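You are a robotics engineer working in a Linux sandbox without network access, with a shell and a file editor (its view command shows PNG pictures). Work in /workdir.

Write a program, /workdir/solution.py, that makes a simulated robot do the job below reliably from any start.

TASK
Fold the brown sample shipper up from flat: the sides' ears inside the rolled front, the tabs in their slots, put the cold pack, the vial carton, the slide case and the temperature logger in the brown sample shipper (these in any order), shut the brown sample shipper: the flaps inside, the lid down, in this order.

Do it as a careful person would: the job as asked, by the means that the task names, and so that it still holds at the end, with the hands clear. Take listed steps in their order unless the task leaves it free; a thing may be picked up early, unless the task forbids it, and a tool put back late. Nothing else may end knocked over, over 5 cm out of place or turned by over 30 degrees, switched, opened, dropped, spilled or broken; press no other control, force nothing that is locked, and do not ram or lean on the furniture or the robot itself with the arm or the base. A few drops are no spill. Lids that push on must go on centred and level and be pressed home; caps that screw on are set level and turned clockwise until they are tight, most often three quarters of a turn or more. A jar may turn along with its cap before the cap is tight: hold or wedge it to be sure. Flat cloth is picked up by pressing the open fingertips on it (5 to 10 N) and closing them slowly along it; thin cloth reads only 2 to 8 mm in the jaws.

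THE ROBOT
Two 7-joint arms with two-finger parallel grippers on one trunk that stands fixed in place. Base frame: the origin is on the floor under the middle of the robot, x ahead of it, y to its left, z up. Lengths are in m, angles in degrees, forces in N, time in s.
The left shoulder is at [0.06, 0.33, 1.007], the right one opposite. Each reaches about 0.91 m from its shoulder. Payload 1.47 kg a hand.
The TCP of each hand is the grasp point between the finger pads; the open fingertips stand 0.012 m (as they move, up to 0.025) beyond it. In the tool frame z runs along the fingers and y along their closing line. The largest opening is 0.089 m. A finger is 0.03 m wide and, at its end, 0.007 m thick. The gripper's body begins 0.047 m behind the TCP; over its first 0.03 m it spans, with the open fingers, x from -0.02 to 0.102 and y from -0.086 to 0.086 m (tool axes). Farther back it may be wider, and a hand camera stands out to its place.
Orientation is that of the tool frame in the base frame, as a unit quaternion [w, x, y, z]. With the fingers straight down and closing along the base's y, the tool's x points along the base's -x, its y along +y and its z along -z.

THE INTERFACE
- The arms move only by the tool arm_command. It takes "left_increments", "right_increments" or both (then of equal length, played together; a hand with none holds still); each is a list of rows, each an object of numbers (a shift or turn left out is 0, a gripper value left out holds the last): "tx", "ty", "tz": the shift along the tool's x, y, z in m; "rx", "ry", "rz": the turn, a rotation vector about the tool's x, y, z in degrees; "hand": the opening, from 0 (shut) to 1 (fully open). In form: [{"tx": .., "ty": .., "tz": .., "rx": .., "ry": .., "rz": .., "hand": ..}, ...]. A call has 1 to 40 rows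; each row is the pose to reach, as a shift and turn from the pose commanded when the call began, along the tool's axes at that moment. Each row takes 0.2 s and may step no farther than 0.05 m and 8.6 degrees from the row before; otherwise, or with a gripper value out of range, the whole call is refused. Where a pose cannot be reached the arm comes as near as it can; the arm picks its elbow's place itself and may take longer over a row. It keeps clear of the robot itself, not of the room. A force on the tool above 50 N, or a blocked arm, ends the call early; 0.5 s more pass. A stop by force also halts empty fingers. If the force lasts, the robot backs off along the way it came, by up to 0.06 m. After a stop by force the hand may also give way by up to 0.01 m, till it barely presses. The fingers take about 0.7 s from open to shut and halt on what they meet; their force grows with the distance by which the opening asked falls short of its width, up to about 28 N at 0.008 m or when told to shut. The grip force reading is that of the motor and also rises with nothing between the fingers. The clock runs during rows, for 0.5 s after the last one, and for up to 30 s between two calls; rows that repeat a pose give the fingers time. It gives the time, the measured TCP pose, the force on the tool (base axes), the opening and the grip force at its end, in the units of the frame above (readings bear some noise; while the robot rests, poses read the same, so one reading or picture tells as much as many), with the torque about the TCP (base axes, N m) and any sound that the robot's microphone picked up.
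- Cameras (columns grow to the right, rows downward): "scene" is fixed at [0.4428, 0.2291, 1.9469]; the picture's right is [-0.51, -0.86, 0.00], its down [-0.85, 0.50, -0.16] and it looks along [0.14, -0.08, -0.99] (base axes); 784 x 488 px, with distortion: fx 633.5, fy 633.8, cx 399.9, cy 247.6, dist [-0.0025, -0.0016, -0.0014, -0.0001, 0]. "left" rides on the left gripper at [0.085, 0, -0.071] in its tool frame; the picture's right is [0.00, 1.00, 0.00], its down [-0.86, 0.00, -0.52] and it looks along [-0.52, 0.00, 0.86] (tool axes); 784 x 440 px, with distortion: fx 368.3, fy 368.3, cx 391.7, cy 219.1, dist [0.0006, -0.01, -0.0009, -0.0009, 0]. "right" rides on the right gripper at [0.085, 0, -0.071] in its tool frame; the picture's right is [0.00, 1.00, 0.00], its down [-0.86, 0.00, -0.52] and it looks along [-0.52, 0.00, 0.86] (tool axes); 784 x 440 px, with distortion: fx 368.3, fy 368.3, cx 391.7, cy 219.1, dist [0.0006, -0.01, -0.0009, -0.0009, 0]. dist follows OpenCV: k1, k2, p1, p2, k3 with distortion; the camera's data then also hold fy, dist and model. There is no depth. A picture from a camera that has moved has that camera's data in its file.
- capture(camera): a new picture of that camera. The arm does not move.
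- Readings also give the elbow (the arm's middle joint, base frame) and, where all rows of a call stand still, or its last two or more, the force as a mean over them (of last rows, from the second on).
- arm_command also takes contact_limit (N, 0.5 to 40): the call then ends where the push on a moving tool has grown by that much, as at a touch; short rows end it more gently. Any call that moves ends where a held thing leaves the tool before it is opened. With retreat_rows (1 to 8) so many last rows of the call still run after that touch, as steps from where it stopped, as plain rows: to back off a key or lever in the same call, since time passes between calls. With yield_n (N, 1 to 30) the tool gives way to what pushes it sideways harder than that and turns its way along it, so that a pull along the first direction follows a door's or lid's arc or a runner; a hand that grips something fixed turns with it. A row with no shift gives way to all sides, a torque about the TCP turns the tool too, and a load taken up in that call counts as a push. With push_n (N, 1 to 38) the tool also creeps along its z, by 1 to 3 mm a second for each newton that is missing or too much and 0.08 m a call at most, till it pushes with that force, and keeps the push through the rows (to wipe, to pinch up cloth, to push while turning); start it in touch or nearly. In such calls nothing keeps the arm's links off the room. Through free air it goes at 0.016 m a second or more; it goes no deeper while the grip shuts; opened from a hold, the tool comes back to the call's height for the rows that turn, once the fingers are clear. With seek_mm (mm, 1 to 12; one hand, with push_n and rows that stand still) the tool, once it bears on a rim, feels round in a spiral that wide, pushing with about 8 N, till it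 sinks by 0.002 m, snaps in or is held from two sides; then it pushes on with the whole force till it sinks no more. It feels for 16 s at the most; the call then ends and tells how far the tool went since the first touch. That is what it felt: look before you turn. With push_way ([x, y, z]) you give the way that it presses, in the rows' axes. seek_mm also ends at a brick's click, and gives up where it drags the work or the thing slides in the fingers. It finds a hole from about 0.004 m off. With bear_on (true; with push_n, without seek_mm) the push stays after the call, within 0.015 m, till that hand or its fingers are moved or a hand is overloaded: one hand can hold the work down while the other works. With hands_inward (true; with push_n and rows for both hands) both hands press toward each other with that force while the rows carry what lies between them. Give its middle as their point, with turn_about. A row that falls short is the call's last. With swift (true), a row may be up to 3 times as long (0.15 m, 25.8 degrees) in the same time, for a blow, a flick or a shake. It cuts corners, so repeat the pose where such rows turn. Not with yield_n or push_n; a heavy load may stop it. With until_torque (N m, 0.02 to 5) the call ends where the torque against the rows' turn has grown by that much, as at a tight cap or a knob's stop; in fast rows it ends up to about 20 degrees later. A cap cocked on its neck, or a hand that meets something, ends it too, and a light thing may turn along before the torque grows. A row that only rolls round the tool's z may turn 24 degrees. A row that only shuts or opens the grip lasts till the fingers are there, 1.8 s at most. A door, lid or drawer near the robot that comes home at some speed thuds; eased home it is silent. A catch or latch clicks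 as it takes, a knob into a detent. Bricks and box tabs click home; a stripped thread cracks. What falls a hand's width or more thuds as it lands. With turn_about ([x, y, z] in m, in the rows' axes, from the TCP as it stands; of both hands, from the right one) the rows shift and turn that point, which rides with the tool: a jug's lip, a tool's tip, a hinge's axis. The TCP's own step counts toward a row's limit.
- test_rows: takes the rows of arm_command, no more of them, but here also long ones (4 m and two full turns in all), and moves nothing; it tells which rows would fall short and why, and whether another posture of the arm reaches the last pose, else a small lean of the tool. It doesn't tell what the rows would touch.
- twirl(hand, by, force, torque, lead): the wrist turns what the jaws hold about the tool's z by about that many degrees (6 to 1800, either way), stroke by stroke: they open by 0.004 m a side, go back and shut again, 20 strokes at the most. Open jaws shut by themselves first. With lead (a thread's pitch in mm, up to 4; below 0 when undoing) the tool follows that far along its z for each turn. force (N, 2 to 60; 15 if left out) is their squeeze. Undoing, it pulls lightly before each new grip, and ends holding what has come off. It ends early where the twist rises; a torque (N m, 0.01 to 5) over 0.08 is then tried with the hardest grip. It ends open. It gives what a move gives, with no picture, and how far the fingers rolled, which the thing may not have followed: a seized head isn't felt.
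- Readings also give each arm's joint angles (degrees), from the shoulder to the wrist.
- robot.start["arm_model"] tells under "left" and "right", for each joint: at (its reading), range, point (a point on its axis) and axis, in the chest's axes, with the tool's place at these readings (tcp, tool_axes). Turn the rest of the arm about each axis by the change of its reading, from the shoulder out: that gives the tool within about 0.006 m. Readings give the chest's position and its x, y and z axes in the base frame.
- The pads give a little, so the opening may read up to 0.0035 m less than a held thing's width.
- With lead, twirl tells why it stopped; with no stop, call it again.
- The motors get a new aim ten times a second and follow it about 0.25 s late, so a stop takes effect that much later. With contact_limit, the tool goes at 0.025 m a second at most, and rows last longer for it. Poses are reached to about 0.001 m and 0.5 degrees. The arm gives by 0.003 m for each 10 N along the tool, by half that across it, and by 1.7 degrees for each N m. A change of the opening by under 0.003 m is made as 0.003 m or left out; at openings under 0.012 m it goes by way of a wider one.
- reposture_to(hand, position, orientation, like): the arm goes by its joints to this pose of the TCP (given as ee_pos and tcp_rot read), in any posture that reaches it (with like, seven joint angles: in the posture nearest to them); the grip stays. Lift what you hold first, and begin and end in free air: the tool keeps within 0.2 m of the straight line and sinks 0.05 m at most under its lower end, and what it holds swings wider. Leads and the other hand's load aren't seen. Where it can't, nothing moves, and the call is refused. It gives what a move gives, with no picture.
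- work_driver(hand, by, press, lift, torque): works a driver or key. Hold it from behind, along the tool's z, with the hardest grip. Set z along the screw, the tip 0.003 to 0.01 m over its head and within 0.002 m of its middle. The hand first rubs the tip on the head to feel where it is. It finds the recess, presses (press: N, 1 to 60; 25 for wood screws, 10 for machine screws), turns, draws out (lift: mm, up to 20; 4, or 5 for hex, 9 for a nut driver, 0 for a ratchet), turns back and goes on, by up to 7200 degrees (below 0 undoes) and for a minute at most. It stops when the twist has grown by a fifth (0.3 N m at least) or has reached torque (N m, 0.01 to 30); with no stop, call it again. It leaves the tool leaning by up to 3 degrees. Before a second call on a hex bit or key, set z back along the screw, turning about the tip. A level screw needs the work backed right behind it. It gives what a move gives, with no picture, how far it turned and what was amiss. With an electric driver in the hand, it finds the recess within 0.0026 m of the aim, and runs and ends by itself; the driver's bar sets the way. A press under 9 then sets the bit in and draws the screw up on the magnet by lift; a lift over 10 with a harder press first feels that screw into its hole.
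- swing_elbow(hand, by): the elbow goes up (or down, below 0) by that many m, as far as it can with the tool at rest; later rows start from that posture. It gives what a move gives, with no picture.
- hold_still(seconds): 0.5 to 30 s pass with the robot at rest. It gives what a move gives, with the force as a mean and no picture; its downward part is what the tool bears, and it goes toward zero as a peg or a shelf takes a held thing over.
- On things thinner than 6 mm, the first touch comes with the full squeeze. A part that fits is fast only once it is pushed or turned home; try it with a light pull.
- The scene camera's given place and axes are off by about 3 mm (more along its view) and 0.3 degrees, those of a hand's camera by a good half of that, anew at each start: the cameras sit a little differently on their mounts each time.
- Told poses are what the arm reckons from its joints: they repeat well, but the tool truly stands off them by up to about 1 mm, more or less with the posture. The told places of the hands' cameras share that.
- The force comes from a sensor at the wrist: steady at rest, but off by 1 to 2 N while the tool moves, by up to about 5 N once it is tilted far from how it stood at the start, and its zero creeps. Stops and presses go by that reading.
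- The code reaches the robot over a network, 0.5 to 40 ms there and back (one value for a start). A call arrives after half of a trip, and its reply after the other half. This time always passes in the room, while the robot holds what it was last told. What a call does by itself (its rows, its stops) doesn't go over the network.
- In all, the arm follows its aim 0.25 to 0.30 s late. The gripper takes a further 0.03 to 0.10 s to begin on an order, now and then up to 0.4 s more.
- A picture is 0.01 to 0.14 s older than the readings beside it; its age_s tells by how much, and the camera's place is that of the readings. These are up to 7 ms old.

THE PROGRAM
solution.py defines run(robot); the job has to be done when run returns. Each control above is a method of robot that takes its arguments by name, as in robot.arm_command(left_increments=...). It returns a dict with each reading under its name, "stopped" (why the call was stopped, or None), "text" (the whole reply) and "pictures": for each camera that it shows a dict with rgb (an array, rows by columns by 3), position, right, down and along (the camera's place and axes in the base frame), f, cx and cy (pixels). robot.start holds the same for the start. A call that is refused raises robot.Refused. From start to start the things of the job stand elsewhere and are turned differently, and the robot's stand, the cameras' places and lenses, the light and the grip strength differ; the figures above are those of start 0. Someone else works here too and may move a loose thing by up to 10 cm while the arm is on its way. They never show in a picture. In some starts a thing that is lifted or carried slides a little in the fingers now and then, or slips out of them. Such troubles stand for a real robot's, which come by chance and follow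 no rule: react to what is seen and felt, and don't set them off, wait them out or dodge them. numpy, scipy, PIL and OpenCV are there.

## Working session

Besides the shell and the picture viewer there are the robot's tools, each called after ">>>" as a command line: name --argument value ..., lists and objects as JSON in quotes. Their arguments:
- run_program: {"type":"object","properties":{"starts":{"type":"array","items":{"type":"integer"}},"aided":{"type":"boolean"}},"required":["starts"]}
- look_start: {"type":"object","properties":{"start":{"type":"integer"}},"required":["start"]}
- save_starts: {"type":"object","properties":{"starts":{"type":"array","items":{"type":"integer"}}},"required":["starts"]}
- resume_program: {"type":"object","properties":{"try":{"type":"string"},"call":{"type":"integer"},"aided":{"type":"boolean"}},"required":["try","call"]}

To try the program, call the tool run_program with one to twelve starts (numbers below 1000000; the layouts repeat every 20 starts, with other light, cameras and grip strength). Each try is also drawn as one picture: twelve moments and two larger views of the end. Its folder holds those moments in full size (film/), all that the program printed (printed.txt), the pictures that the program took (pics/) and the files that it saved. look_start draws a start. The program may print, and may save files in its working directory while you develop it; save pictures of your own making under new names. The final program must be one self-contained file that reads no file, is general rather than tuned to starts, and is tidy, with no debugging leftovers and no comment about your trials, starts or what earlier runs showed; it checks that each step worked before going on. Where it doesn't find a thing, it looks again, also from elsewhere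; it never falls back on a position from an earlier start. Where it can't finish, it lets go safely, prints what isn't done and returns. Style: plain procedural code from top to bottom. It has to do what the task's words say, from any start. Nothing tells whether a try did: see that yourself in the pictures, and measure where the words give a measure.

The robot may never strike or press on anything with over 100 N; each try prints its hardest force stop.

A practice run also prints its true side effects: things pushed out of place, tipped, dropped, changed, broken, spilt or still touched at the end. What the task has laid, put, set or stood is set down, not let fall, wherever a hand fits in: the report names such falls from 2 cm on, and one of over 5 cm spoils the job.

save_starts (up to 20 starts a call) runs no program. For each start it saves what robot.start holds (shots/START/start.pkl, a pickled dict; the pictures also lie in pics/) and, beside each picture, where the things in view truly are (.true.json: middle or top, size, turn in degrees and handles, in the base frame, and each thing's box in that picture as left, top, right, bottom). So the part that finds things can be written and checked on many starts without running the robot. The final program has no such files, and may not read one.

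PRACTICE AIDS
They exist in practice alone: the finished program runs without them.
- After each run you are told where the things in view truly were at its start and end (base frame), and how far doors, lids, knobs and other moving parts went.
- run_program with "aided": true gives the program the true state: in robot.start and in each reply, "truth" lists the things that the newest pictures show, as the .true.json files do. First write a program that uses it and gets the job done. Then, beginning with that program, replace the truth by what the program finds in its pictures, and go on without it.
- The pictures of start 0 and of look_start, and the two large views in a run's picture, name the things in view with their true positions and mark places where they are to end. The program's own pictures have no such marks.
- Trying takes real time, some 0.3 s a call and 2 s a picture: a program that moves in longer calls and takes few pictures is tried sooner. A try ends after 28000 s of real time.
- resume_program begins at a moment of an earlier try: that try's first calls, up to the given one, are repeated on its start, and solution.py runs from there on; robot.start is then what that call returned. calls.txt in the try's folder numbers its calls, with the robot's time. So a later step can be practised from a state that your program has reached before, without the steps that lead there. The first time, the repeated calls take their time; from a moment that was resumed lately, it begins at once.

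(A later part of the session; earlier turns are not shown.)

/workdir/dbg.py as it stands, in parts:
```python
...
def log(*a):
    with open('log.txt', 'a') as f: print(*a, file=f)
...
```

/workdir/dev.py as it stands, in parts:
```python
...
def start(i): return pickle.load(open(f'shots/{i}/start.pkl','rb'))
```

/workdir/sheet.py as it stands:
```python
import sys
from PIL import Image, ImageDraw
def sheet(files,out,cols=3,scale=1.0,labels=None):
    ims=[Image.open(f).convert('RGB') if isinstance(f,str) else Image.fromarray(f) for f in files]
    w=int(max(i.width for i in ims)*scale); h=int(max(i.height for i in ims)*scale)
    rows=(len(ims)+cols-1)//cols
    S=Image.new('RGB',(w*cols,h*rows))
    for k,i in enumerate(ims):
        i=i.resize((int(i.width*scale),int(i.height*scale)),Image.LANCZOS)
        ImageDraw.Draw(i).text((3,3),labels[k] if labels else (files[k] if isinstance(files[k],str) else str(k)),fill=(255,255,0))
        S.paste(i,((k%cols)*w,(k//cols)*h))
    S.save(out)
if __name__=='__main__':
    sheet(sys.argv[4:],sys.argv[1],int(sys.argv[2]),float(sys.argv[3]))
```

>>> run_program --starts '[22,35,24,20,31,28,27,38]' --aided true

```text
start 22: the program ran to its end; ended at 7 s after 9 calls; force stops 0; side effects: none; picture: runs/046_start22/film.png
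truly, at the start (base frame, m): brown sample shipper middle [0.428, 0.086, 0.851], turned 9.0 degrees; cold pack middle [0.379, -0.2, 0.858], turned -6.0 degrees; brown sample shipper inside top [0.428, 0.088, 0.853], turned 9.0 degrees; vial carton middle [0.47, -0.187, 0.861], turned -91.0 degrees; slide case middle [0.527, -0.188, 0.858], turned -97.0 degrees; temperature logger middle [0.585, -0.1, 0.858], turned -78.0 degrees; brown sample shipper left side middle [0.33, 0.071, 0.851], turned to 0.0 degrees (shut 90.0, open 0.0); brown sample shipper left back ear middle [0.314, 0.184, 0.851], turned to 0.0 degrees (shut 90.0, open 0.0); brown sample shipper back wall middle [0.411, 0.199, 0.851], turned to -0.0 degrees (shut 90.0, open 0.0); brown sample shipper left front ear middle [0.348, -0.044, 0.851], turned to -0.0 degrees (shut 90.0, open 0.0); brown sample shipper right side middle [0.526, 0.101, 0.851], turned to 0.0 degrees (shut 90.0, open 0.0); brown sample shipper front wall middle [0.445, -0.027, 0.851], turned to -0.0 degrees (shut 90.0, open 0.0); brown sample shipper right back ear middle [0.509, 0.213, 0.851], turned to 0.0 degrees (shut 90.0, open 0.0); brown sample shipper inner wall middle [0.453, -0.078, 0.851], turned to 0.0 degrees (shut 90.0, open 0.0); brown sample shipper wall top middle [0.449, -0.053, 0.851], turned to 0.0 degrees (shut 90.0, open 0.0); brown sample shipper lid middle [0.395, 0.307, 0.851], turned to 0.0 degrees (shut 90.0, open 0.0)
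truly, at the end (base frame, m): brown sample shipper middle [0.428, 0.086, 0.851], turned 9.0 degrees; cold pack middle [0.379, -0.2, 0.858], turned -6.0 degrees; brown sample shipper inside top [0.428, 0.088, 0.853], turned 9.0 degrees; vial carton middle [0.47, -0.187, 0.861], turned -91.0 degrees; slide case middle [0.527, -0.188, 0.858], turned -97.0 degrees; temperature logger middle [0.585, -0.1, 0.858], turned -78.0 degrees; brown sample shipper back wall middle [0.411, 0.199, 0.851], turned to -0.0 degrees (shut 90.0, open 0.0); brown sample shipper right back ear middle [0.509, 0.213, 0.851], turned to 0.0 degrees (shut 90.0, open 0.0); brown sample shipper left back ear middle [0.314, 0.184, 0.851], turned to 0.0 degrees (shut 90.0, open 0.0); brown sample shipper right side middle [0.526, 0.101, 0.851], turned to 0.0 degrees (shut 90.0, open 0.0); brown sample shipper lid middle [0.395, 0.307, 0.851], turned to 0.0 degrees (shut 90.0, open 0.0); brown sample shipper left side middle [0.33, 0.071, 0.851], turned to 0.0 degrees (shut 90.0, open 0.0); brown sample shipper right lid wing middle [0.483, 0.323, 0.851], turned to 0.0 degrees (shut 90.0, open 0.0); brown sample shipper left lid wing middle [0.306, 0.297, 0.851], turned to 0.0 degrees (shut 90.0, open 0.0); brown sample shipper left front ear middle [0.348, -0.044, 0.851], turned to -0.0 degrees (shut 90.0, open 0.0); brown sample shipper inner wall middle [0.453, -0.078, 0.851], turned to 0.0 degrees (shut 90.0, open 0.0)
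truly, parts that move: brown sample shipper left side turns from 90 (shut) to 0 (open) degrees: 0 at the start, 0 to 0 on the way, 0 at the end; brown sample shipper left back ear turns from 90 (shut) to 0 (open) degrees: 0 at the start, 0 to 0 on the way, 0 at the end; brown sample shipper back wall turns from 90 (shut) to 0 (open) degrees: -0 at the start, -0 to -0 on the way, -0 at the end; brown sample shipper left front ear turns from 90 (shut) to 0 (open) degrees: -0 at the start, -0 to -0 on the way, -0 at the end; brown sample shipper right side turns from 90 (shut) to 0 (open) degrees: 0 at the start, 0 to 0 on the way, 0 at the end; brown sample shipper front wall turns from 90 (shut) to 0 (open) degrees: -0 at the start, -0 to -0 on the way, -0 at the end; brown sample shipper right back ear turns from 90 (shut) to 0 (open) degrees: 0 at the start, 0 to 0 on the way, 0 at the end; brown sample shipper inner wall turns from 90 (shut) to 0 (open) degrees: 0 at the start, 0 to 0 on the way, 0 at the end

start 35: the program ran to its end; ended at 7 s after 9 calls; force stops 0; side effects: none; picture: runs/046_start35/film.png
truly, at the start (base frame, m): brown sample shipper middle [0.475, 0.188, 0.851], turned -14.0 degrees; cold pack middle [0.364, -0.063, 0.858], turned -102.0 degrees; brown sample shipper inside top [0.475, 0.189, 0.853], turned -14.0 degrees; vial carton middle [0.443, -0.079, 0.861], turned -119.0 degrees; slide case middle [0.522, -0.084, 0.858], turned -82.0 degrees; temperature logger middle [0.593, -0.077, 0.858], turned -76.0 degrees; brown sample shipper left side middle [0.379, 0.211, 0.851], turned to 0.0 degrees (shut 90.0, open 0.0); brown sample shipper left front ear middle [0.351, 0.098, 0.851], turned to -0.0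 degrees (shut 90.0, open 0.0); brown sample shipper front wall middle [0.447, 0.077, 0.851], turned to -0.0 degrees (shut 90.0, open 0.0); brown sample shipper wall top middle [0.441, 0.051, 0.851], turned to 0.0 degrees (shut 90.0, open 0.0); brown sample shipper left back ear middle [0.406, 0.322, 0.851], turned to 0.0 degrees (shut 90.0, open 0.0); brown sample shipper inner wall middle [0.435, 0.027, 0.851], turned to 0.0 degrees (shut 90.0, open 0.0); thumb nut middle [0.401, -0.403, 0.876], turned -90.0 degrees; brown sample shipper back wall middle [0.502, 0.298, 0.851], turned to -0.0 degrees (shut 90.0, open 0.0); brown sample shipper right side middle [0.571, 0.164, 0.851], turned to 0.0 degrees (shut 90.0, open 0.0); thumb nut middle [0.485, -0.403, 0.876], turned -90.0 degrees
truly, at the end (base frame, m): brown sample shipper middle [0.475, 0.188, 0.851], turned -14.0 degrees; cold pack middle [0.364, -0.063, 0.858], turned -102.0 degrees; brown sample shipper inside top [0.475, 0.189, 0.853], turned -14.0 degrees; vial carton middle [0.443, -0.079, 0.861], turned -119.0 degrees; slide case middle [0.522, -0.084, 0.858], turned -82.0 degrees; temperature logger middle [0.593, -0.077, 0.858], turned -76.0 degrees; brown sample shipper back wall middle [0.502, 0.298, 0.851], turned to -0.0 degrees (shut 90.0, open 0.0); brown sample shipper right back ear middle [0.598, 0.274, 0.851], turned to 0.0 degrees (shut 90.0, open 0.0); brown sample shipper left back ear middle [0.406, 0.322, 0.851], turned to 0.0 degrees (shut 90.0, open 0.0); brown sample shipper right side middle [0.571, 0.164, 0.851], turned to 0.0 degrees (shut 90.0, open 0.0); brown sample shipper lid middle [0.529, 0.404, 0.851], turned to 0.0 degrees (shut 90.0, open 0.0); brown sample shipper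 left side middle [0.379, 0.211, 0.851], turned to 0.0 degrees (shut 90.0, open 0.0); glass vial middle [0.72, 0.187, 0.943], turned -88.0 degrees; glass vial middle [0.72, 0.171, 0.943], turned -101.0 degrees; brown sample shipper right lid wing middle [0.616, 0.386, 0.851], turned to 0.0 degrees (shut 90.0, open 0.0); brown sample shipper inner wall middle [0.435, 0.027, 0.851], turned to 0.0 degrees (shut 90.0, open 0.0)
truly, parts that move: brown sample shipper left side turns from 90 (shut) to 0 (open) degrees: 0 at the start, 0 to 0 on the way, 0 at the end; brown sample shipper left front ear turns from 90 (shut) to 0 (open) degrees: -0 at the start, -0 to -0 on the way, -0 at the end; brown sample shipper front wall turns from 90 (shut) to 0 (open) degrees: -0 at the start, -0 to -0 on the way, -0 at the end; brown sample shipper wall top turns from 90 (shut) to 0 (open) degrees: 0 at the start, 0 to 0 on the way, 0 at the end; brown sample shipper left back ear turns from 90 (shut) to 0 (open) degrees: 0 at the start, 0 to 0 on the way, 0 at the end; brown sample shipper inner wall turns from 90 (shut) to 0 (open) degrees: 0 at the start, 0 to 0 on the way, 0 at the end; brown sample shipper back wall turns from 90 (shut) to 0 (open) degrees: -0 at the start, -0 to -0 on the way, -0 at the end; brown sample shipper right side turns from 90 (shut) to 0 (open) degrees: 0 at the start, 0 to 0 on the way, 0 at the end

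start 24: the program ran to its end; ended at 8 s after 9 calls; force stops 0; side effects: none; picture: runs/046_start24/film.png
truly, at the start (base frame, m): brown sample shipper middle [0.608, 0.073, 0.851], turned 18.0 degrees; cold pack middle [0.524, -0.224, 0.858], turned 112.0 degrees; brown sample shipper inside top [0.608, 0.075, 0.853], turned 18.0 degrees; vial carton middle [0.6, -0.172, 0.861], turned -99.0 degrees; slide case middle [0.67, -0.244, 0.858], turned -84.0 degrees; temperature logger middle [0.742, -0.19, 0.858], turned -78.0 degrees; brown sample shipper left back ear middle [0.479, 0.15, 0.851], turned to 0.0 degrees (shut 90.0, open 0.0); brown sample shipper left side middle [0.514, 0.042, 0.851], turned to 0.0 degrees (shut 90.0, open 0.0); brown sample shipper left lid wing middle [0.453, 0.26, 0.851], turned to 0.0 degrees (shut 90.0, open 0.0); brown sample shipper back wall middle [0.573, 0.182, 0.851], turned to -0.0 degrees (shut 90.0, open 0.0); brown sample shipper left front ear middle [0.55, -0.069, 0.851], turned to -0.0 degrees (shut 90.0, open 0.0); brown sample shipper lid middle [0.539, 0.285, 0.851], turned to 0.0 degrees (shut 90.0, open 0.0); brown sample shipper front wall middle [0.644, -0.036, 0.851], turned to -0.0 degrees (shut 90.0, open 0.0); brown sample shipper lid flap middle [0.507, 0.384, 0.851], turned to 0.0 degrees (shut 90.0, open 0.0); brown sample shipper right back ear middle [0.667, 0.212, 0.851], turned to 0.0 degrees (shut 90.0, open 0.0); brown sample shipper wall top middle [0.652, -0.06, 0.851], turned to 0.0 degrees (shut 90.0, open 0.0)
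truly, at the end (base frame, m): brown sample shipper middle [0.608, 0.073, 0.851], turned 18.0 degrees; cold pack middle [0.524, -0.224, 0.858], turned 112.0 degrees; brown sample shipper inside top [0.608, 0.075, 0.853], turned 18.0 degrees; vial carton middle [0.6, -0.172, 0.861], turned -99.0 degrees; slide case middle [0.67, -0.244, 0.858], turned -84.0 degrees; temperature logger middle [0.742, -0.19, 0.858], turned -78.0 degrees; brown sample shipper back wall middle [0.573, 0.182, 0.851], turned to -0.0 degrees (shut 90.0, open 0.0); brown sample shipper right back ear middle [0.667, 0.212, 0.851], turned to 0.0 degrees (shut 90.0, open 0.0); brown sample shipper left back ear middle [0.479, 0.15, 0.851], turned to 0.0 degrees (shut 90.0, open 0.0); brown sample shipper right side middle [0.703, 0.104, 0.851], turned to 0.0 degrees (shut 90.0, open 0.0); brown sample shipper lid middle [0.539, 0.285, 0.851], turned to 0.0 degrees (shut 90.0, open 0.0); brown sample shipper left side middle [0.514, 0.042, 0.851], turned to 0.0 degrees (shut 90.0, open 0.0); brown sample shipper right lid wing middle [0.623, 0.316, 0.851], turned to 0.0 degrees (shut 90.0, open 0.0); brown sample shipper left lid wing middle [0.453, 0.26, 0.851], turned to 0.0 degrees (shut 90.0, open 0.0); brown sample shipper left front ear middle [0.55, -0.069, 0.851], turned to -0.0 degrees (shut 90.0, open 0.0); brown sample shipper front wall middle [0.644, -0.036, 0.851], turned to -0.0 degrees (shut 90.0, open 0.0)
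truly, parts that move: brown sample shipper left back ear turns from 90 (shut) to 0 (open) degrees: 0 at the start, 0 to 0 on the way, 0 at the end; brown sample shipper left side turns from 90 (shut) to 0 (open) degrees: 0 at the start, 0 to 0 on the way, 0 at the end; brown sample shipper left lid wing turns from 90 (shut) to 0 (open) degrees: 0 at the start, 0 to 0 on the way, 0 at the end; brown sample shipper back wall turns from 90 (shut) to 0 (open) degrees: -0 at the start, -0 to -0 on the way, -0 at the end; brown sample shipper left front ear turns from 90 (shut) to 0 (open) degrees: -0 at the start, -0 to -0 on the way, -0 at the end; brown sample shipper lid turns from 90 (shut) to 0 (open) degrees: 0 at the start, 0 to 0 on the way, 0 at the end; brown sample shipper front wall turns from 90 (shut) to 0 (open) degrees: -0 at the start, -0 to -0 on the way, -0 at the end; brown sample shipper lid flap turns from 90 (shut) to 0 (open) degrees: 0 at the start, 0 to 0 on the way, 0 at the end

start 20: the program crashed; ended at 7 s after 5 calls; force stops 0; side effects: none; picture: runs/046_start20/film.png
truly, at the start (base frame, m): brown sample shipper middle [0.583, 0.273, 0.851], turned 0.0 degrees; cold pack middle [0.534, -0.124, 0.858], turned -85.0 degrees; brown sample shipper inside top [0.583, 0.274, 0.853], turned 0.0 degrees; vial carton middle [0.564, -0.013, 0.861], turned 33.0 degrees; slide case middle [0.628, -0.052, 0.858], turned -91.0 degrees; temperature logger middle [0.73, -0.019, 0.858], turned -74.0 degrees; blue vial middle [0.543, -0.487, 0.876], turned -90.0 degrees; purple vial middle [0.501, -0.445, 0.876], turned -90.0 degrees; red vial middle [0.543, -0.445, 0.876], turned -90.0 degrees; brown sample shipper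 left front ear middle [0.483, 0.156, 0.851], turned to -0.0 degrees (shut 90.0, open 0.0); brown sample shipper left side middle [0.483, 0.273, 0.851], turned to 0.0 degrees (shut 90.0, open 0.0); yellow vial middle [0.585, -0.445, 0.876], turned -90.0 degrees; thumb nut middle [0.501, -0.403, 0.876], turned -90.0 degrees; vial holder middle [0.585, -0.445, 0.888], turned -90.0 degrees; green vial middle [0.627, -0.445, 0.876], turned -90.0 degrees; thumb nut middle [0.585, -0.403, 0.876], turned -90.0 degrees
truly, at the end (base frame, m): brown sample shipper middle [0.583, 0.273, 0.851], turned 0.0 degrees; cold pack middle [0.534, -0.124, 0.858], turned -85.0 degrees; brown sample shipper inside top [0.583, 0.274, 0.853], turned 0.0 degrees; vial carton middle [0.564, -0.013, 0.861], turned 33.0 degrees; slide case middle [0.628, -0.052, 0.858], turned -91.0 degrees; temperature logger middle [0.73, -0.019, 0.858], turned -74.0 degrees; brown sample shipper back wall middle [0.583, 0.387, 0.851], turned to -0.0 degrees (shut 90.0, open 0.0); brown sample shipper left back ear middle [0.484, 0.387, 0.851], turned to 0.0 degrees (shut 90.0, open 0.0); brown sample shipper left side middle [0.483, 0.273, 0.851], turned to 0.0 degrees (shut 90.0, open 0.0); brown sample shipper right back ear middle [0.682, 0.385, 0.851], turned to 0.0 degrees (shut 90.0, open 0.0); brown sample shipper lid middle [0.584, 0.496, 0.851], turned to 0.0 degrees (shut 90.0, open 0.0); brown sample shipper left lid wing middle [0.495, 0.499, 0.851], turned to 0.0 degrees (shut 90.0, open 0.0); brown sample shipper right side middle [0.682, 0.272, 0.851], turned to 0.0 degrees (shut 90.0, open 0.0); brown sample shipper right lid wing middle [0.674, 0.498, 0.851], turned to 0.0 degrees (shut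 90.0, open 0.0); brown sample shipper front wall middle [0.582, 0.158, 0.851], turned to -0.0 degrees (shut 90.0, open 0.0); brown sample shipper left front ear middle [0.483, 0.156, 0.851], turned to -0.0 degrees (shut 90.0, open 0.0)
truly, parts that move: brown sample shipper left front ear turns from 90 (shut) to 0 (open) degrees: -0 at the start, -0 to -0 on the way, -0 at the end; brown sample shipper left side turns from 90 (shut) to 0 (open) degrees: 0 at the start, 0 to 0 on the way, 0 at the end; brown sample shipper left back ear turns from 90 (shut) to 0 (open) degrees: 0 at the start, 0 to 0 on the way, 0 at the end; brown sample shipper left lid wing turns from 90 (shut) to 0 (open) degrees: 0 at the start, 0 to 0 on the way, 0 at the end; brown sample shipper back wall turns from 90 (shut) to 0 (open) degrees: -0 at the start, -0 to -0 on the way, -0 at the end; brown sample shipper right back ear turns from 90 (shut) to 0 (open) degrees: 0 at the start, 0 to 0 on the way, 0 at the end; brown sample shipper lid turns from 90 (shut) to 0 (open) degrees: 0 at the start, 0 to 0 on the way, 0 at the end; brown sample shipper right side turns from 90 (shut) to 0 (open) degrees: 0 at the start, 0 to 0 on the way, 0 at the end
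Traceback (most recent call last):
  File "solution.py", line 457, in run
    begin(robot); job()
                  ~~~^^
  File "solution.py", line 450, in job
    move({'left': in_reach('left', pose((20, 90, 200), rot(V,-20) @ axes(-W, U), gap=89)), 'right': (vec(S['origin'][0]-90, S['origin'][1]-290, 1090), rot(Z,-15)@DOWN, None)})
    ~~~~^^^^^^^^^^^^^^^^^^^^^^^^^^^^^^^^^^^^^^^^^^^^^^^^^^^^^^^^^^^^^^^^^^^^^^^^^^^^^^^^^^^^^^^^^^^^^^^^^^^^^^^^^^^^^^^^^^^^^^^^^^^^^^^^^^^^^^^^^^^^^^^^^^^^^^^^^^^^^^^^^^^^^^^
  File "solution.py", line 142, in move
    raise Trouble('the %s hand cannot reach' % short[0])
<run_path>.Trouble: the right hand cannot reach

start 31: the program ran to its end; ended at 7 s after 9 calls; force stops 0; side effects: none; picture: runs/046_start31/film.png
truly, at the start (base frame, m): brown sample shipper middle [0.364, 0.125, 0.851], turned -4.0 degrees; cold pack middle [0.337, -0.121, 0.858], turned -80.0 degrees; brown sample shipper inside top [0.364, 0.127, 0.853], turned -4.0 degrees; vial carton middle [0.415, -0.096, 0.861], turned -148.0 degrees; slide case middle [0.482, -0.094, 0.858], turned -81.0 degrees; temperature logger middle [0.562, -0.109, 0.858], turned -105.0 degrees; pipette plunger middle [0.64, -0.35, 1.096], slid to -0.0 (shut 0.0, open 0.014); hand pipette middle [0.64, -0.35, 0.985], turned -90.0 degrees; thermometer middle [0.519, -0.453, 0.904], turned -90.0 degrees; brown sample shipper front wall middle [0.357, 0.011, 0.851], turned to -0.0 degrees (shut 90.0, open 0.0); brown sample shipper right side middle [0.463, 0.119, 0.851], turned to 0.0 degrees (shut 90.0, open 0.0); thumb nut middle [0.435, -0.453, 0.876], turned -90.0 degrees; brown sample shipper inner wall middle [0.354, -0.04, 0.851], turned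 to 0.0 degrees (shut 90.0, open 0.0); thumb nut middle [0.351, -0.453, 0.876], turned -90.0 degrees; brown sample shipper wall top middle [0.355, -0.015, 0.851], turned to 0.0 degrees (shut 90.0, open 0.0); brown sample shipper right front ear middle [0.455, 0.003, 0.851], turned to -0.0 degrees (shut 90.0, open 0.0)
truly, at the end (base frame, m): brown sample shipper middle [0.364, 0.125, 0.851], turned -4.0 degrees; cold pack middle [0.337, -0.121, 0.858], turned -80.0 degrees; brown sample shipper inside top [0.364, 0.127, 0.853], turned -4.0 degrees; vial carton middle [0.415, -0.096, 0.861], turned -148.0 degrees; slide case middle [0.482, -0.094, 0.858], turned -81.0 degrees; temperature logger middle [0.562, -0.109, 0.858], turned -105.0 degrees; brown sample shipper back wall middle [0.371, 0.239, 0.851], turned to -0.0 degrees (shut 90.0, open 0.0); brown sample shipper right back ear middle [0.469, 0.233, 0.851], turned to 0.0 degrees (shut 90.0, open 0.0); brown sample shipper left back ear middle [0.272, 0.245, 0.851], turned to 0.0 degrees (shut 90.0, open 0.0); brown sample shipper right side middle [0.463, 0.119, 0.851], turned to 0.0 degrees (shut 90.0, open 0.0); brown sample shipper lid middle [0.377, 0.348, 0.851], turned to 0.0 degrees (shut 90.0, open 0.0); brown sample shipper left side middle [0.265, 0.131, 0.851], turned to -0.0 degrees (shut 90.0, open 0.0); brown sample shipper right lid wing middle [0.467, 0.346, 0.851], turned to 0.0 degrees (shut 90.0, open 0.0); brown sample shipper left lid wing middle [0.288, 0.357, 0.851], turned to 0.0 degrees (shut 90.0, open 0.0); brown sample shipper inner wall middle [0.354, -0.04, 0.851], turned to 0.0 degrees (shut 90.0, open 0.0); brown sample shipper wall top middle [0.355, -0.015, 0.851], turned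 to 0.0 degrees (shut 90.0, open 0.0)
truly, parts that move: pipette plunger slides from 0 (shut) to 14 (open) mm: -0 at the start, -0 to -0 on the way, -0 at the end; brown sample shipper front wall turns from 90 (shut) to 0 (open) degrees: -0 at the start, -0 to -0 on the way, -0 at the end; brown sample shipper right side turns from 90 (shut) to 0 (open) degrees: 0 at the start, 0 to 0 on the way, 0 at the end; brown sample shipper inner wall turns from 90 (shut) to 0 (open) degrees: 0 at the start, 0 to 0 on the way, 0 at the end; brown sample shipper wall top turns from 90 (shut) to 0 (open) degrees: 0 at the start, 0 to 0 on the way, 0 at the end; brown sample shipper right front ear turns from 90 (shut) to 0 (open) degrees: -0 at the start, -0 to -0 on the way, -0 at the end; brown sample shipper left lid wing turns from 90 (shut) to 0 (open) degrees: 0 at the start, 0 to 0 on the way, 0 at the end; brown sample shipper lid turns from 90 (shut) to 0 (open) degrees: 0 at the start, 0 to 0 on the way, 0 at the end

start 28: the program ran to its end; ended at 7 s after 9 calls; force stops 0; side effects: none; picture: runs/046_start28/film.png
truly, at the start (base frame, m): brown sample shipper middle [0.405, 0.064, 0.851], turned -29.0 degrees; cold pack middle [0.331, -0.214, 0.858], turned -138.0 degrees; brown sample shipper inside top [0.406, 0.066, 0.853], turned -29.0 degrees; vial carton middle [0.414, -0.198, 0.861], turned -83.0 degrees; slide case middle [0.469, -0.238, 0.858], turned 87.0 degrees; temperature logger middle [0.551, -0.178, 0.858], turned 162.0 degrees; brown sample shipper left front ear middle [0.262, 0.009, 0.851], turned to -0.0 degrees (shut 90.0, open 0.0); brown sample shipper front wall middle [0.351, -0.036, 0.851], turned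 to -0.0 degrees (shut 90.0, open 0.0); brown sample shipper left side middle [0.318, 0.112, 0.851], turned to 0.0 degrees (shut 90.0, open 0.0); brown sample shipper wall top middle [0.338, -0.059, 0.851], turned to 0.0 degrees (shut 90.0, open 0.0); brown sample shipper inner wall middle [0.326, -0.081, 0.851], turned to 0.0 degrees (shut 90.0, open 0.0); brown sample shipper right front ear middle [0.436, -0.086, 0.851], turned to -0.0 degrees (shut 90.0, open 0.0); brown sample shipper right side middle [0.492, 0.016, 0.851], turned to 0.0 degrees (shut 90.0, open 0.0); brown sample shipper left back ear middle [0.373, 0.211, 0.851], turned to 0.0 degrees (shut 90.0, open 0.0); brown sample shipper back wall middle [0.46, 0.164, 0.851], turned to -0.0 degrees (shut 90.0, open 0.0); brown sample shipper right back ear middle [0.547, 0.116, 0.851], turned to 0.0 degrees (shut 90.0, open 0.0)
truly, at the end (base frame, m): brown sample shipper middle [0.405, 0.064, 0.851], turned -29.0 degrees; cold pack middle [0.331, -0.214, 0.858], turned -138.0 degrees; brown sample shipper inside top [0.406, 0.066, 0.853], turned -29.0 degrees; vial carton middle [0.414, -0.198, 0.861], turned -83.0 degrees; slide case middle [0.469, -0.238, 0.858], turned 87.0 degrees; temperature logger middle [0.551, -0.178, 0.858], turned 162.0 degrees; brown sample shipper back wall middle [0.46, 0.164, 0.851], turned to -0.0 degrees (shut 90.0, open 0.0); brown sample shipper right back ear middle [0.547, 0.116, 0.851], turned to 0.0 degrees (shut 90.0, open 0.0); brown sample shipper left back ear middle [0.373, 0.211, 0.851], turned to 0.0 degrees (shut 90.0, open 0.0); brown sample shipper right side middle [0.492, 0.016, 0.851], turned to 0.0 degrees (shut 90.0, open 0.0); glass vial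 middle [0.67, 0.085, 0.943], turned -110.0 degrees; glass vial middle [0.67, 0.068, 0.943], turned -73.0 degrees; brown sample shipper lid middle [0.513, 0.26, 0.851], turned to 0.0 degrees (shut 90.0, open 0.0); brown sample shipper left side middle [0.318, 0.112, 0.851], turned to 0.0 degrees (shut 90.0, open 0.0); glass vial middle [0.67, 0.052, 0.943], turned -86.0 degrees; glass vial middle [0.67, 0.036, 0.943], turned -99.0 degrees
truly, parts that move: brown sample shipper left front ear turns from 90 (shut) to 0 (open) degrees: -0 at the start, -0 to -0 on the way, -0 at the end; brown sample shipper front wall turns from 90 (shut) to 0 (open) degrees: -0 at the start, -0 to -0 on the way, -0 at the end; brown sample shipper left side turns from 90 (shut) to 0 (open) degrees: 0 at the start, 0 to 0 on the way, 0 at the end; brown sample shipper wall top turns from 90 (shut) to 0 (open) degrees: 0 at the start, 0 to 0 on the way, 0 at the end; brown sample shipper inner wall turns from 90 (shut) to 0 (open) degrees: 0 at the start, 0 to 0 on the way, 0 at the end; brown sample shipper right front ear turns from 90 (shut) to 0 (open) degrees: -0 at the start, -0 to -0 on the way, -0 at the end; brown sample shipper right side turns from 90 (shut) to 0 (open) degrees: 0 at the start, 0 to 0 on the way, 0 at the end; brown sample shipper left back ear turns from 90 (shut) to 0 (open) degrees: 0 at the start, 0 to 0 on the way, 0 at the end

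start 27: the program ran to its end; ended at 7 s after 9 calls; force stops 0; side effects: none; picture: runs/046_start27/film.png
truly, at the start (base frame, m): brown sample shipper middle [0.453, 0.109, 0.851], turned 25.0 degrees; cold pack middle [0.374, -0.125, 0.858], turned -165.0 degrees; brown sample shipper inside top [0.452, 0.111, 0.853], turned 25.0 degrees; vial carton middle [0.457, -0.158, 0.861], turned -82.0 degrees; slide case middle [0.521, -0.19, 0.858], turned -106.0 degrees; temperature logger middle [0.634, -0.134, 0.858], turned 51.0 degrees; brown sample shipper left front ear middle [0.411, -0.038, 0.851], turned to -0.0 degrees (shut 90.0, open 0.0); brown sample shipper left side middle [0.362, 0.068, 0.851], turned to 0.0 degrees (shut 90.0, open 0.0); brown sample shipper left back ear middle [0.315, 0.171, 0.851], turned to 0.0 degrees (shut 90.0, open 0.0); brown sample shipper back wall middle [0.405, 0.213, 0.851], turned to -0.0 degrees (shut 90.0, open 0.0); brown sample shipper inner wall middle [0.522, -0.042, 0.851], turned to 0.0 degrees (shut 90.0, open 0.0); brown sample shipper wall top middle [0.511, -0.018, 0.851], turned to 0.0 degrees (shut 90.0, open 0.0); brown sample shipper front wall middle [0.5, 0.005, 0.851], turned to -0.0 degrees (shut 90.0, open 0.0); brown sample shipper right side middle [0.543, 0.15, 0.851], turned to 0.0 degrees (shut 90.0, open 0.0); brown sample shipper right back ear middle [0.495, 0.253, 0.851], turned to 0.0 degrees (shut 90.0, open 0.0); brown sample shipper left lid wing middle [0.277, 0.277, 0.851], turned to 0.0 degrees (shut 90.0, open 0.0)
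truly, at the end (base frame, m): brown sample shipper middle [0.453, 0.109, 0.851], turned 25.0 degrees; cold pack middle [0.374, -0.125, 0.858], turned -165.0 degrees; brown sample shipper inside top [0.452, 0.111, 0.853], turned 25.0 degrees; vial carton middle [0.457, -0.158, 0.861], turned -82.0 degrees; slide case middle [0.521, -0.19, 0.858], turned -106.0 degrees; temperature logger middle [0.634, -0.134, 0.858], turned 51.0 degrees; brown sample shipper back wall middle [0.405, 0.213, 0.851], turned to -0.0 degrees (shut 90.0, open 0.0); brown sample shipper right back ear middle [0.495, 0.253, 0.851], turned to 0.0 degrees (shut 90.0, open 0.0); brown sample shipper left back ear middle [0.315, 0.171, 0.851], turned to 0.0 degrees (shut 90.0, open 0.0); brown sample shipper right side middle [0.543, 0.15, 0.851], turned to 0.0 degrees (shut 90.0, open 0.0); brown sample shipper lid middle [0.36, 0.312, 0.851], turned to -0.0 degrees (shut 90.0, open 0.0); brown sample shipper left side middle [0.362, 0.068, 0.851], turned to 0.0 degrees (shut 90.0, open 0.0); brown sample shipper right lid wing middle [0.44, 0.352, 0.851], turned to 0.0 degrees (shut 90.0, open 0.0); brown sample shipper left lid wing middle [0.277, 0.277, 0.851], turned to 0.0 degrees (shut 90.0, open 0.0); brown sample shipper left front ear middle [0.411, -0.038, 0.851], turned to -0.0 degrees (shut 90.0, open 0.0); brown sample shipper front wall middle [0.5, 0.005, 0.851], turned to -0.0 degrees (shut 90.0, open 0.0)
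truly, parts that move: brown sample shipper left front ear turns from 90 (shut) to 0 (open) degrees: -0 at the start, -0 to -0 on the way, -0 at the end; brown sample shipper left side turns from 90 (shut) to 0 (open) degrees: 0 at the start, 0 to 0 on the way, 0 at the end; brown sample shipper left back ear turns from 90 (shut) to 0 (open) degrees: 0 at the start, 0 to 0 on the way, 0 at the end; brown sample shipper back wall turns from 90 (shut) to 0 (open) degrees: -0 at the start, -0 to -0 on the way, -0 at the end; brown sample shipper inner wall turns from 90 (shut) to 0 (open) degrees: 0 at the start, 0 to 0 on the way, 0 at the end; brown sample shipper wall top turns from 90 (shut) to 0 (open) degrees: 0 at the start, 0 to 0 on the way, 0 at the end; brown sample shipper front wall turns from 90 (shut) to 0 (open) degrees: -0 at the start, -0 to -0 on the way, -0 at the end; brown sample shipper right side turns from 90 (shut) to 0 (open) degrees: 0 at the start, 0 to 0 on the way, 0 at the end

start 38: the program ran to its end; ended at 7 s after 9 calls; force stops 0; side effects: none; picture: runs/046_start38/film.png
truly, at the start (base frame, m): brown sample shipper middle [0.373, 0.161, 0.851], turned 11.0 degrees; cold pack middle [0.322, -0.082, 0.858], turned -117.0 degrees; brown sample shipper inside top [0.372, 0.162, 0.853], turned 11.0 degrees; vial carton middle [0.406, -0.13, 0.861], turned -76.0 degrees; slide case middle [0.479, -0.101, 0.858], turned -93.0 degrees; temperature logger middle [0.559, -0.108, 0.858], turned 85.0 degrees; brown sample shipper left side middle [0.275, 0.142, 0.851], turned to 0.0 degrees (shut 90.0, open 0.0); brown sample shipper back wall middle [0.351, 0.273, 0.851], turned to -0.0 degrees (shut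 90.0, open 0.0); brown sample shipper right side middle [0.47, 0.18, 0.851], turned to 0.0 degrees (shut 90.0, open 0.0); brown sample shipper front wall middle [0.395, 0.049, 0.851], turned to -0.0 degrees (shut 90.0, open 0.0); brown sample shipper left back ear middle [0.254, 0.253, 0.851], turned to 0.0 degrees (shut 90.0, open 0.0); brown sample shipper inner wall middle [0.404, -0.002, 0.851], turned to 0.0 degrees (shut 90.0, open 0.0); brown sample shipper wall top middle [0.4, 0.023, 0.851], turned to 0.0 degrees (shut 90.0, open 0.0); brown sample shipper left front ear middle [0.298, 0.027, 0.851], turned to -0.0 degrees (shut 90.0, open 0.0); brown sample shipper right back ear middle [0.448, 0.291, 0.851], turned to 0.0 degrees (shut 90.0, open 0.0); brown sample shipper right front ear middle [0.492, 0.065, 0.851], turned to -0.0 degrees (shut 90.0, open 0.0)
truly, at the end (base frame, m): brown sample shipper middle [0.373, 0.161, 0.851], turned 11.0 degrees; cold pack middle [0.322, -0.082, 0.858], turned -117.0 degrees; brown sample shipper inside top [0.372, 0.162, 0.853], turned 11.0 degrees; vial carton middle [0.406, -0.13, 0.861], turned -76.0 degrees; slide case middle [0.479, -0.101, 0.858], turned -93.0 degrees; temperature logger middle [0.559, -0.108, 0.858], turned 85.0 degrees; brown sample shipper back wall middle [0.351, 0.273, 0.851], turned to -0.0 degrees (shut 90.0, open 0.0); brown sample shipper right back ear middle [0.448, 0.291, 0.851], turned to 0.0 degrees (shut 90.0, open 0.0); brown sample shipper left back ear middle [0.254, 0.253, 0.851], turned to 0.0 degrees (shut 90.0, open 0.0); brown sample shipper right side middle [0.47, 0.18, 0.851], turned to 0.0 degrees (shut 90.0, open 0.0); brown sample shipper lid middle [0.33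, 0.38, 0.851], turned to 0.0 degrees (shut 90.0, open 0.0); brown sample shipper left side middle [0.275, 0.142, 0.851], turned to 0.0 degrees (shut 90.0, open 0.0); brown sample shipper right lid wing middle [0.417, 0.4, 0.851], turned to 0.0 degrees (shut 90.0, open 0.0); brown sample shipper left lid wing middle [0.242, 0.366, 0.851], turned to 0.0 degrees (shut 90.0, open 0.0); brown sample shipper left front ear middle [0.298, 0.027, 0.851], turned to -0.0 degrees (shut 90.0, open 0.0); brown sample shipper inner wall middle [0.404, -0.002, 0.851], turned to 0.0 degrees (shut 90.0, open 0.0)
truly, parts that move: brown sample shipper left side turns from 90 (shut) to 0 (open) degrees: 0 at the start, 0 to 0 on the way, 0 at the end; brown sample shipper back wall turns from 90 (shut) to 0 (open) degrees: -0 at the start, -0 to -0 on the way, -0 at the end; brown sample shipper right side turns from 90 (shut) to 0 (open) degrees: 0 at the start, 0 to 0 on the way, 0 at the end; brown sample shipper front wall turns from 90 (shut) to 0 (open) degrees: -0 at the start, -0 to -0 on the way, -0 at the end; brown sample shipper left back ear turns from 90 (shut) to 0 (open) degrees: 0 at the start, 0 to 0 on the way, 0 at the end; brown sample shipper inner wall turns from 90 (shut) to 0 (open) degrees: 0 at the start, 0 to 0 on the way, 0 at the end; brown sample shipper wall top turns from 90 (shut) to 0 (open) degrees: 0 at the start, 0 to 0 on the way, 0 at the end; brown sample shipper left front ear turns from 90 (shut) to 0 (open) degrees: -0 at the start, -0 to -0 on the way, -0 at the end
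```

```bash
cd /workdir; cat runs/046_start22/log.txt | cut -c1-900; cat runs/046_start20/log.txt | cut -c1-700; for s in 24 31 28; do head -2 runs/046_start$s/log.txt | cut -c1-200; done; ls runs/046_start22/pics; python3 sheet.py v/a.png 5 0.4 $(for s in 22 35 24 31; do ls runs/046_start$s/pics/00[1-9]*.png; done)
```

```text
  2.2 parked [29.3, -44.8, -16.1, 124.9, -11.4, 98.7, -149.2] [52.5, -51.6, -26.2, 124.1, -21.2, 103.5, -134.8] L(0 0 0) R(-0 1 -0) 
  7.2 v [-16.2, -37.3, 34.8, 132.2, 13.7, 61.6, 20.5] [-0.0688, 0.261, 1.2661] L(1 1 0) R(0 0 0) 
{'stopped': None, 'text': 'left hand would fall short: row 4 (row 4: the arm is stretched; short by 0.273 m and 0.0 degrees; no clear posture reaches the last pose from here)', 'left hand would fall short': 'row 4 (row 4: the arm is stretched; short by 0.273 m and 0.0 degrees; no clear posture reaches the last pose from here)'}
{'stopped': None, 'text': 'every row is in reach', 'every row is in reach': ''}
  2.6 parked [39.8, -47.5, -21.4, 124.6, -15.6, 100.3, -143.0] [-38.7, -47.3, 20.7, 124.9, 15.3, 99.9, 173.6] L(-0 -0 0) R(0 -0 -0) 
   EXTRA 6.8 {'right hand out of reach, approached as far as the arm can': 'row 18 (row 18: joint 7 at its end (1 is at the shoulder); short by 0.018 m and 1.0 degrees)'}
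  2.2 parked [39.7, -47.3, -21.4, 124.4, -15.6, 100.5, -143.0] [48.8, -50.2, -25.1, 124.1, -19.4, 102.4, -137.4] L(-0 -0 0) R(0 0 -0) 
  7.8 v [15.0, 2.7, 7.4, 101.7, -15.2, 60.8, 46.2] [0.1221, 0.3059, 1.2969] L(0 0 -0) R(-0 0 -0) 
  2.4 parked [32.2, -45.5, -17.8, 124.9, -12.6, 98.9, -147.6] [61.0, -54.9, -29.3, 123.3, -24.5, 106.4, -129.0] L(-0 -0 -0) R(0 -0 -0) 
  7.3 v [-10.9, -48.2, 24.2, 141.3, 17.9, 64.4, -0.1] [-0.1189, 0.2739, 1.2379] L(0 -0 -0) R(0 -0 -0) 
  2.4 parked [29.8, -44.8, -16.6, 124.8, -11.4, 98.8, -149.1] [55.3, -52.5, -27.5, 123.8, -22.2, 104.4, -133.1] L(-0 -0 -0) R(-0 0 -0) 
  6.7 v [1.8, -23.9, 19.8, 127.7, 12.7, 55.7, -12.8] [-0.0139, 0.3152, 1.2949] L(-1 0 0) R(0 0 -0) 
000_left.json
000_left.png
000_right.json
000_right.png
000_scene.json
000_scene.png
002_scene.json
002_scene.png
003_left.json
003_left.png
004_right.json
004_right.png
007_left.json
007_left.png
008_right.json
008_right.png
```

View /workdir/v/a.png

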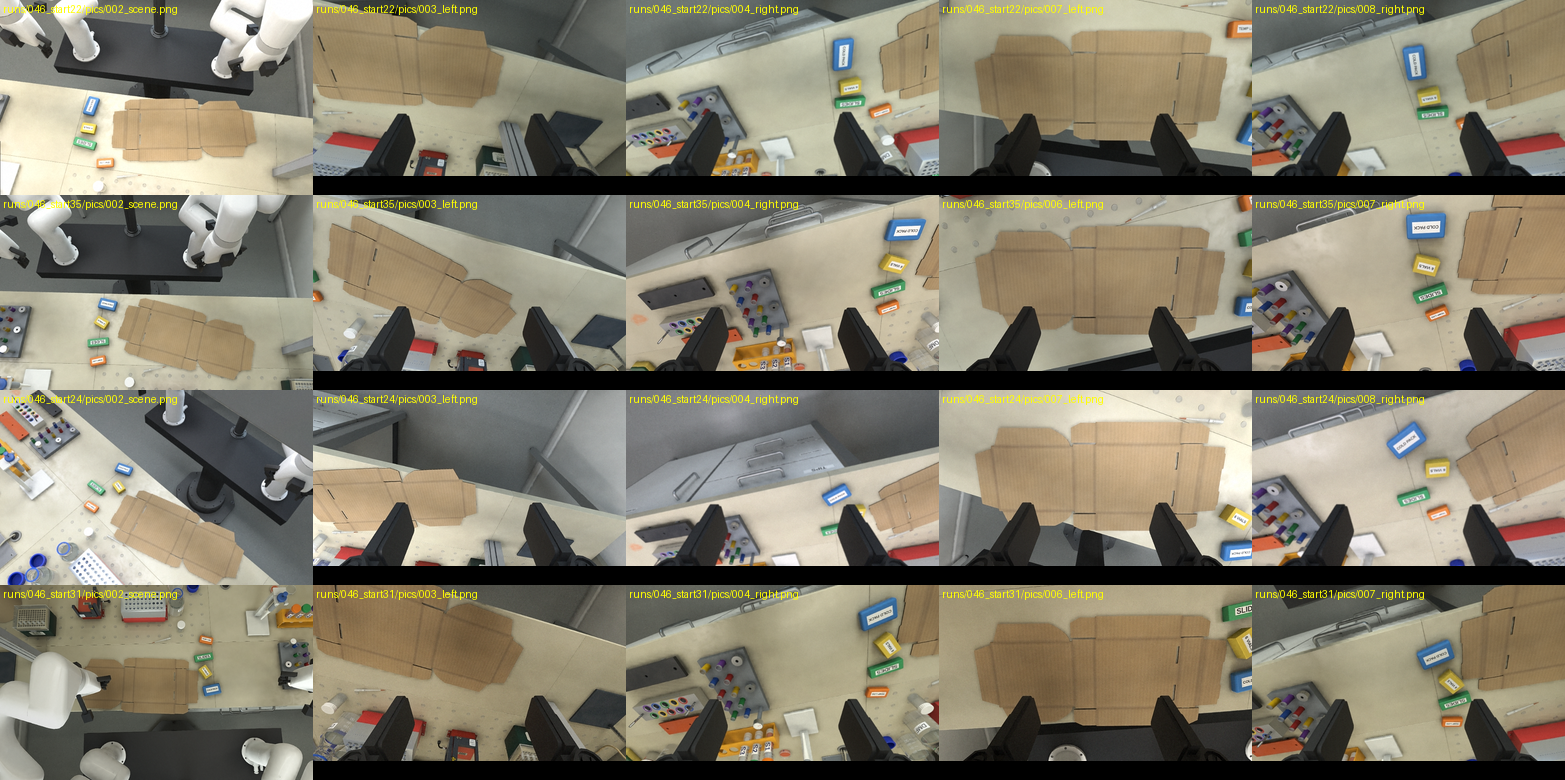

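```bash
cd /workdir; python3 - <<'E'
from dev import start
import json
for i in range(20):
    s=start(i); print(i,s['left_ee_pos'],s['left_joint angles'],s['right_ee_pos'],s['right_joint angles'], s['chest position'])
print([ (j['range']) for j in s['arm_model']['right']['joints']] if 'joints' in s['arm_model']['right'] else s['arm_model']['right'])
E
cat runs/046_start20/calls.txt; python3 -c "
import json
for l in open('/workdir/runs/046_start20/log.jsonl'): d=json.loads(l); print(d['t'],d['right_joint angles'],d['right_ee_pos'],d['right_elbow'])"
```

```text
0 [0.3413, 0.1916, 1.1651] [75.2, -35.4, -29.9, 109.8, -17.1, 101.2, -133.4] [0.366, -0.1386, 1.105] [57.5, -23.9, -19.6, 116.0, -7.9, 86.7, -140.0] [-0.0001, 0.0001, 1.0069]
1 [0.3287, 0.213, 1.1623] [55.3, -35.2, -19.3, 113.5, -11.1, 99.8, -142.5] [0.3828, -0.0827, 1.1793] [37.4, -9.9, 0.1, 92.5, -0.1, 97.5, -142.5] [-0.0001, 0.0, 1.0071]
2 [0.3731, 0.118, 1.1317] [40.1, -18.1, -4.8, 108.1, -1.5, 89.9, -144.5] [0.344, -0.1877, 1.1379] [65.6, -33.8, -25.5, 115.5, -13.8, 95.3, -137.3] [-0.0, -0.0, 1.007]
3 [0.3636, 0.1451, 1.1429] [67.7, -25.2, -26.4, 109.1, -10.9, 93.7, -137.2] [0.3772, -0.1054, 1.0908] [49.7, -17.6, -12.0, 114.2, -3.7, 83.2, -141.3] [0.0002, -0.0001, 1.0069]
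4 [0.3777, 0.1037, 1.1257] [49.0, -16.4, -11.1, 107.4, -3.1, 88.7, -141.5] [0.3508, -0.172, 1.1902] [70.3, -27.6, -27.5, 101.9, -12.6, 102.7, -137.3] [-0.0001, 0.0, 1.0071]
5 [0.373, 0.1182, 1.1675] [62.8, -17.8, -22.3, 100.3, -6.7, 96.2, -139.3] [0.3451, -0.1849, 1.1889] [70.0, -30.2, -27.1, 103.7, -13.6, 103.3, -137.0] [0.0, -0.0, 1.007]
6 [0.3696, 0.1307, 1.1878] [66.1, -18.9, -25.0, 97.2, -8.0, 99.9, -139.0] [0.3872, -0.2518, 1.1189] [76.4, -40.1, -40.2, 115.6, -24.9, 96.6, -139.6] [-0.0, -0.0, 1.0071]
7 [0.3607, 0.1524, 1.1097] [62.9, -27.3, -23.9, 116.8, -10.7, 88.5, -138.3] [0.3513, -0.1726, 1.1698] [69.9, -29.3, -27.4, 106.7, -13.2, 99.6, -136.7] [-0.0001, -0.0001, 1.007]
8 [0.3828, 0.0832, 1.1748] [45.7, -10.4, -7.1, 93.6, -1.3, 96.7, -141.4] [0.3911, -0.2474, 1.1151] [76.8, -39.4, -40.8, 115.7, -24.7, 95.5, -139.5] [0.0, 0.0001, 1.0068]
9 [0.3706, 0.127, 1.1559] [52.3, -18.8, -14.8, 104.1, -4.8, 94.3, -142.0] [0.3322, -0.2064, 1.1532] [65.3, -36.6, -24.7, 114.3, -14.7, 99.4, -137.6] [-0.0001, 0.0001, 1.007]
10 [0.3342, 0.2033, 1.1593] [70.5, -36.9, -27.4, 112.5, -16.4, 100.8, -135.2] [0.3799, -0.571, 1.1024] [-44.6, -14.8, 6.5, 110.0, 1.7, 84.7, 141.4] [-0.0, -0.0, 1.0069]
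11 [0.3786, 0.0967, 1.1733] [43.2, -12.8, -5.8, 96.2, -1.3, 96.4, -142.7] [0.3492, -0.1778, 1.1453] [69.1, -32.1, -27.4, 112.7, -14.2, 96.2, -136.1] [-0.0, 0.0001, 1.0069]
12 [0.3747, 0.1122, 1.1143] [39.8, -17.8, -4.1, 110.8, -1.2, 87.0, -144.2] [0.3801, -0.2638, 1.1169] [74.9, -42.6, -39.3, 117.2, -25.6, 97.4, -139.7] [0.0002, 0.0001, 1.0071]
13 [0.4202, 0.1937, 1.0874] [42.1, -19.0, -17.6, 115.3, -5.7, 82.9, -153.9] [0.3691, -0.1309, 1.1378] [59.8, -21.4, -20.6, 108.4, -7.4, 91.7, -139.8] [-0.0001, -0.0001, 1.007]
14 [0.378, 0.1034, 1.1041] [50.0, -17.1, -12.0, 111.5, -3.5, 85.2, -141.2] [0.3344, -0.2044, 1.1439] [64.9, -36.8, -24.9, 116.1, -14.7, 97.6, -137.6] [-0.0001, -0.0, 1.0068]
15 [0.3701, 0.1268, 1.1559] [67.2, -20.8, -25.7, 104.0, -8.9, 94.9, -137.8] [0.3702, -0.1282, 1.1784] [60.6, -18.5, -21.0, 99.1, -6.6, 98.2, -140.2] [-0.0001, -0.0, 1.0071]
16 [0.3742, 0.1148, 1.157] [50.0, -16.7, -12.4, 102.3, -3.6, 94.0, -142.1] [0.3512, -0.1744, 1.1339] [68.8, -32.1, -27.5, 114.7, -14.3, 94.0, -136.0] [-0.0001, 0.0001, 1.007]
17 [0.37, 0.1283, 1.1822] [57.2, -17.9, -18.4, 98.3, -5.6, 98.6, -141.3] [0.3508, -0.174, 1.1643] [67.0, -29.3, -25.8, 108.1, -12.4, 98.5, -137.7] [0.0001, -0.0001, 1.0068]
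18 [0.3645, 0.1429, 1.1677] [49.4, -20.7, -13.3, 103.7, -4.7, 96.5, -143.5] [0.3749, -0.1166, 1.1877] [54.7, -14.9, -16.2, 95.0, -4.3, 99.4, -141.7] [-0.0, -0.0, 1.0069]
19 [0.3515, 0.1727, 1.1729] [75.1, -30.5, -30.3, 105.9, -15.1, 100.7, -134.5] [0.3699, -0.1289, 1.1245] [58.6, -21.4, -19.7, 110.8, -7.2, 89.5, -139.9] [-0.0001, 0.0001, 1.0069]
{'at': [58.6, -21.42, -19.74, 110.81, -7.22, 89.53, -139.9], 'range': [[-175.0, 175.0], [-116.0, 118.0], [-175.0, 175.0], [-3.0, 181.0], [-175.0, 175.0], [-95.0, 178.0], [-175.0, 175.0]], 'point': [[0.06, -0.33, 0.0], [0.06, -0.33, 0.0], [0.0042, -0.4213, 0.2728], [0.0434, -0.3913, 0.2908], [0.3117, -0.1771, 0.3645], [0.3117, -0.1771, 0.3645], [0.3698, -0.1283, 0.2674]], 'axis': [[0.0, 0.0, 1.0], [-0.8535, 0.5211, 0.0], [-0.1903, -0.3117, 0.9309], [-0.6395, 0.7588, 0.1233], [0.7638, 0.6453, -0.0095], [-0.6454, 0.7639, -0.0024], [0.0005, -0.0027, -1.0]], 'slides': [False, False, False, False, False, False, False], 'tcp': [0.3699, -0.1287, 0.1176], 'tool_axes': [[-1.0, -0.0017, -0.0005], [-0.0017, 1.0, -0.0027], [0.0005, -0.0027, -1.0]]}
1 2.6 s arm_command
2 2.6 s capture
3 2.6 s capture
4 2.7 s capture
5 6.8 s arm_command
2.6 [-38.7, -47.3, 20.7, 124.9, 15.3, 99.9, 173.6] [0.3101, -0.3299, 1.1284] [-0.0701, -0.202, 1.2421]
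6.8 [-108.5, -88.7, 34.1, 88.9, 88.2, 146.0, 175.1] [0.4571, -0.0774, 1.0947] [0.181, -0.062, 1.0571]
```

>>> save_starts --starts '[20,21,40,41,60,63,85,107,129,150,172,194]'

```text
shots/20: start.pkl, pics/000_scene.true.json, pics/000_right.true.json, pics/000_left.true.json
shots/21: start.pkl, pics/000_scene.true.json, pics/000_right.true.json, pics/000_left.true.json
shots/40: start.pkl, pics/000_scene.true.json, pics/000_right.true.json, pics/000_left.true.json
shots/41: start.pkl, pics/000_scene.true.json, pics/000_right.true.json, pics/000_left.true.json
shots/60: start.pkl, pics/000_scene.true.json, pics/000_right.true.json, pics/000_left.true.json
shots/63: start.pkl, pics/000_scene.true.json, pics/000_right.true.json, pics/000_left.true.json
shots/85: start.pkl, pics/000_scene.true.json, pics/000_right.true.json, pics/000_left.true.json
shots/107: start.pkl, pics/000_scene.true.json, pics/000_right.true.json, pics/000_left.true.json
shots/129: start.pkl, pics/000_scene.true.json, pics/000_right.true.json, pics/000_left.true.json
shots/150: start.pkl, pics/000_scene.true.json, pics/000_right.true.json, pics/000_left.true.json
shots/172: start.pkl, pics/000_scene.true.json, pics/000_right.true.json, pics/000_left.true.json
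shots/194: start.pkl, pics/000_scene.true.json, pics/000_right.true.json, pics/000_left.true.json
```

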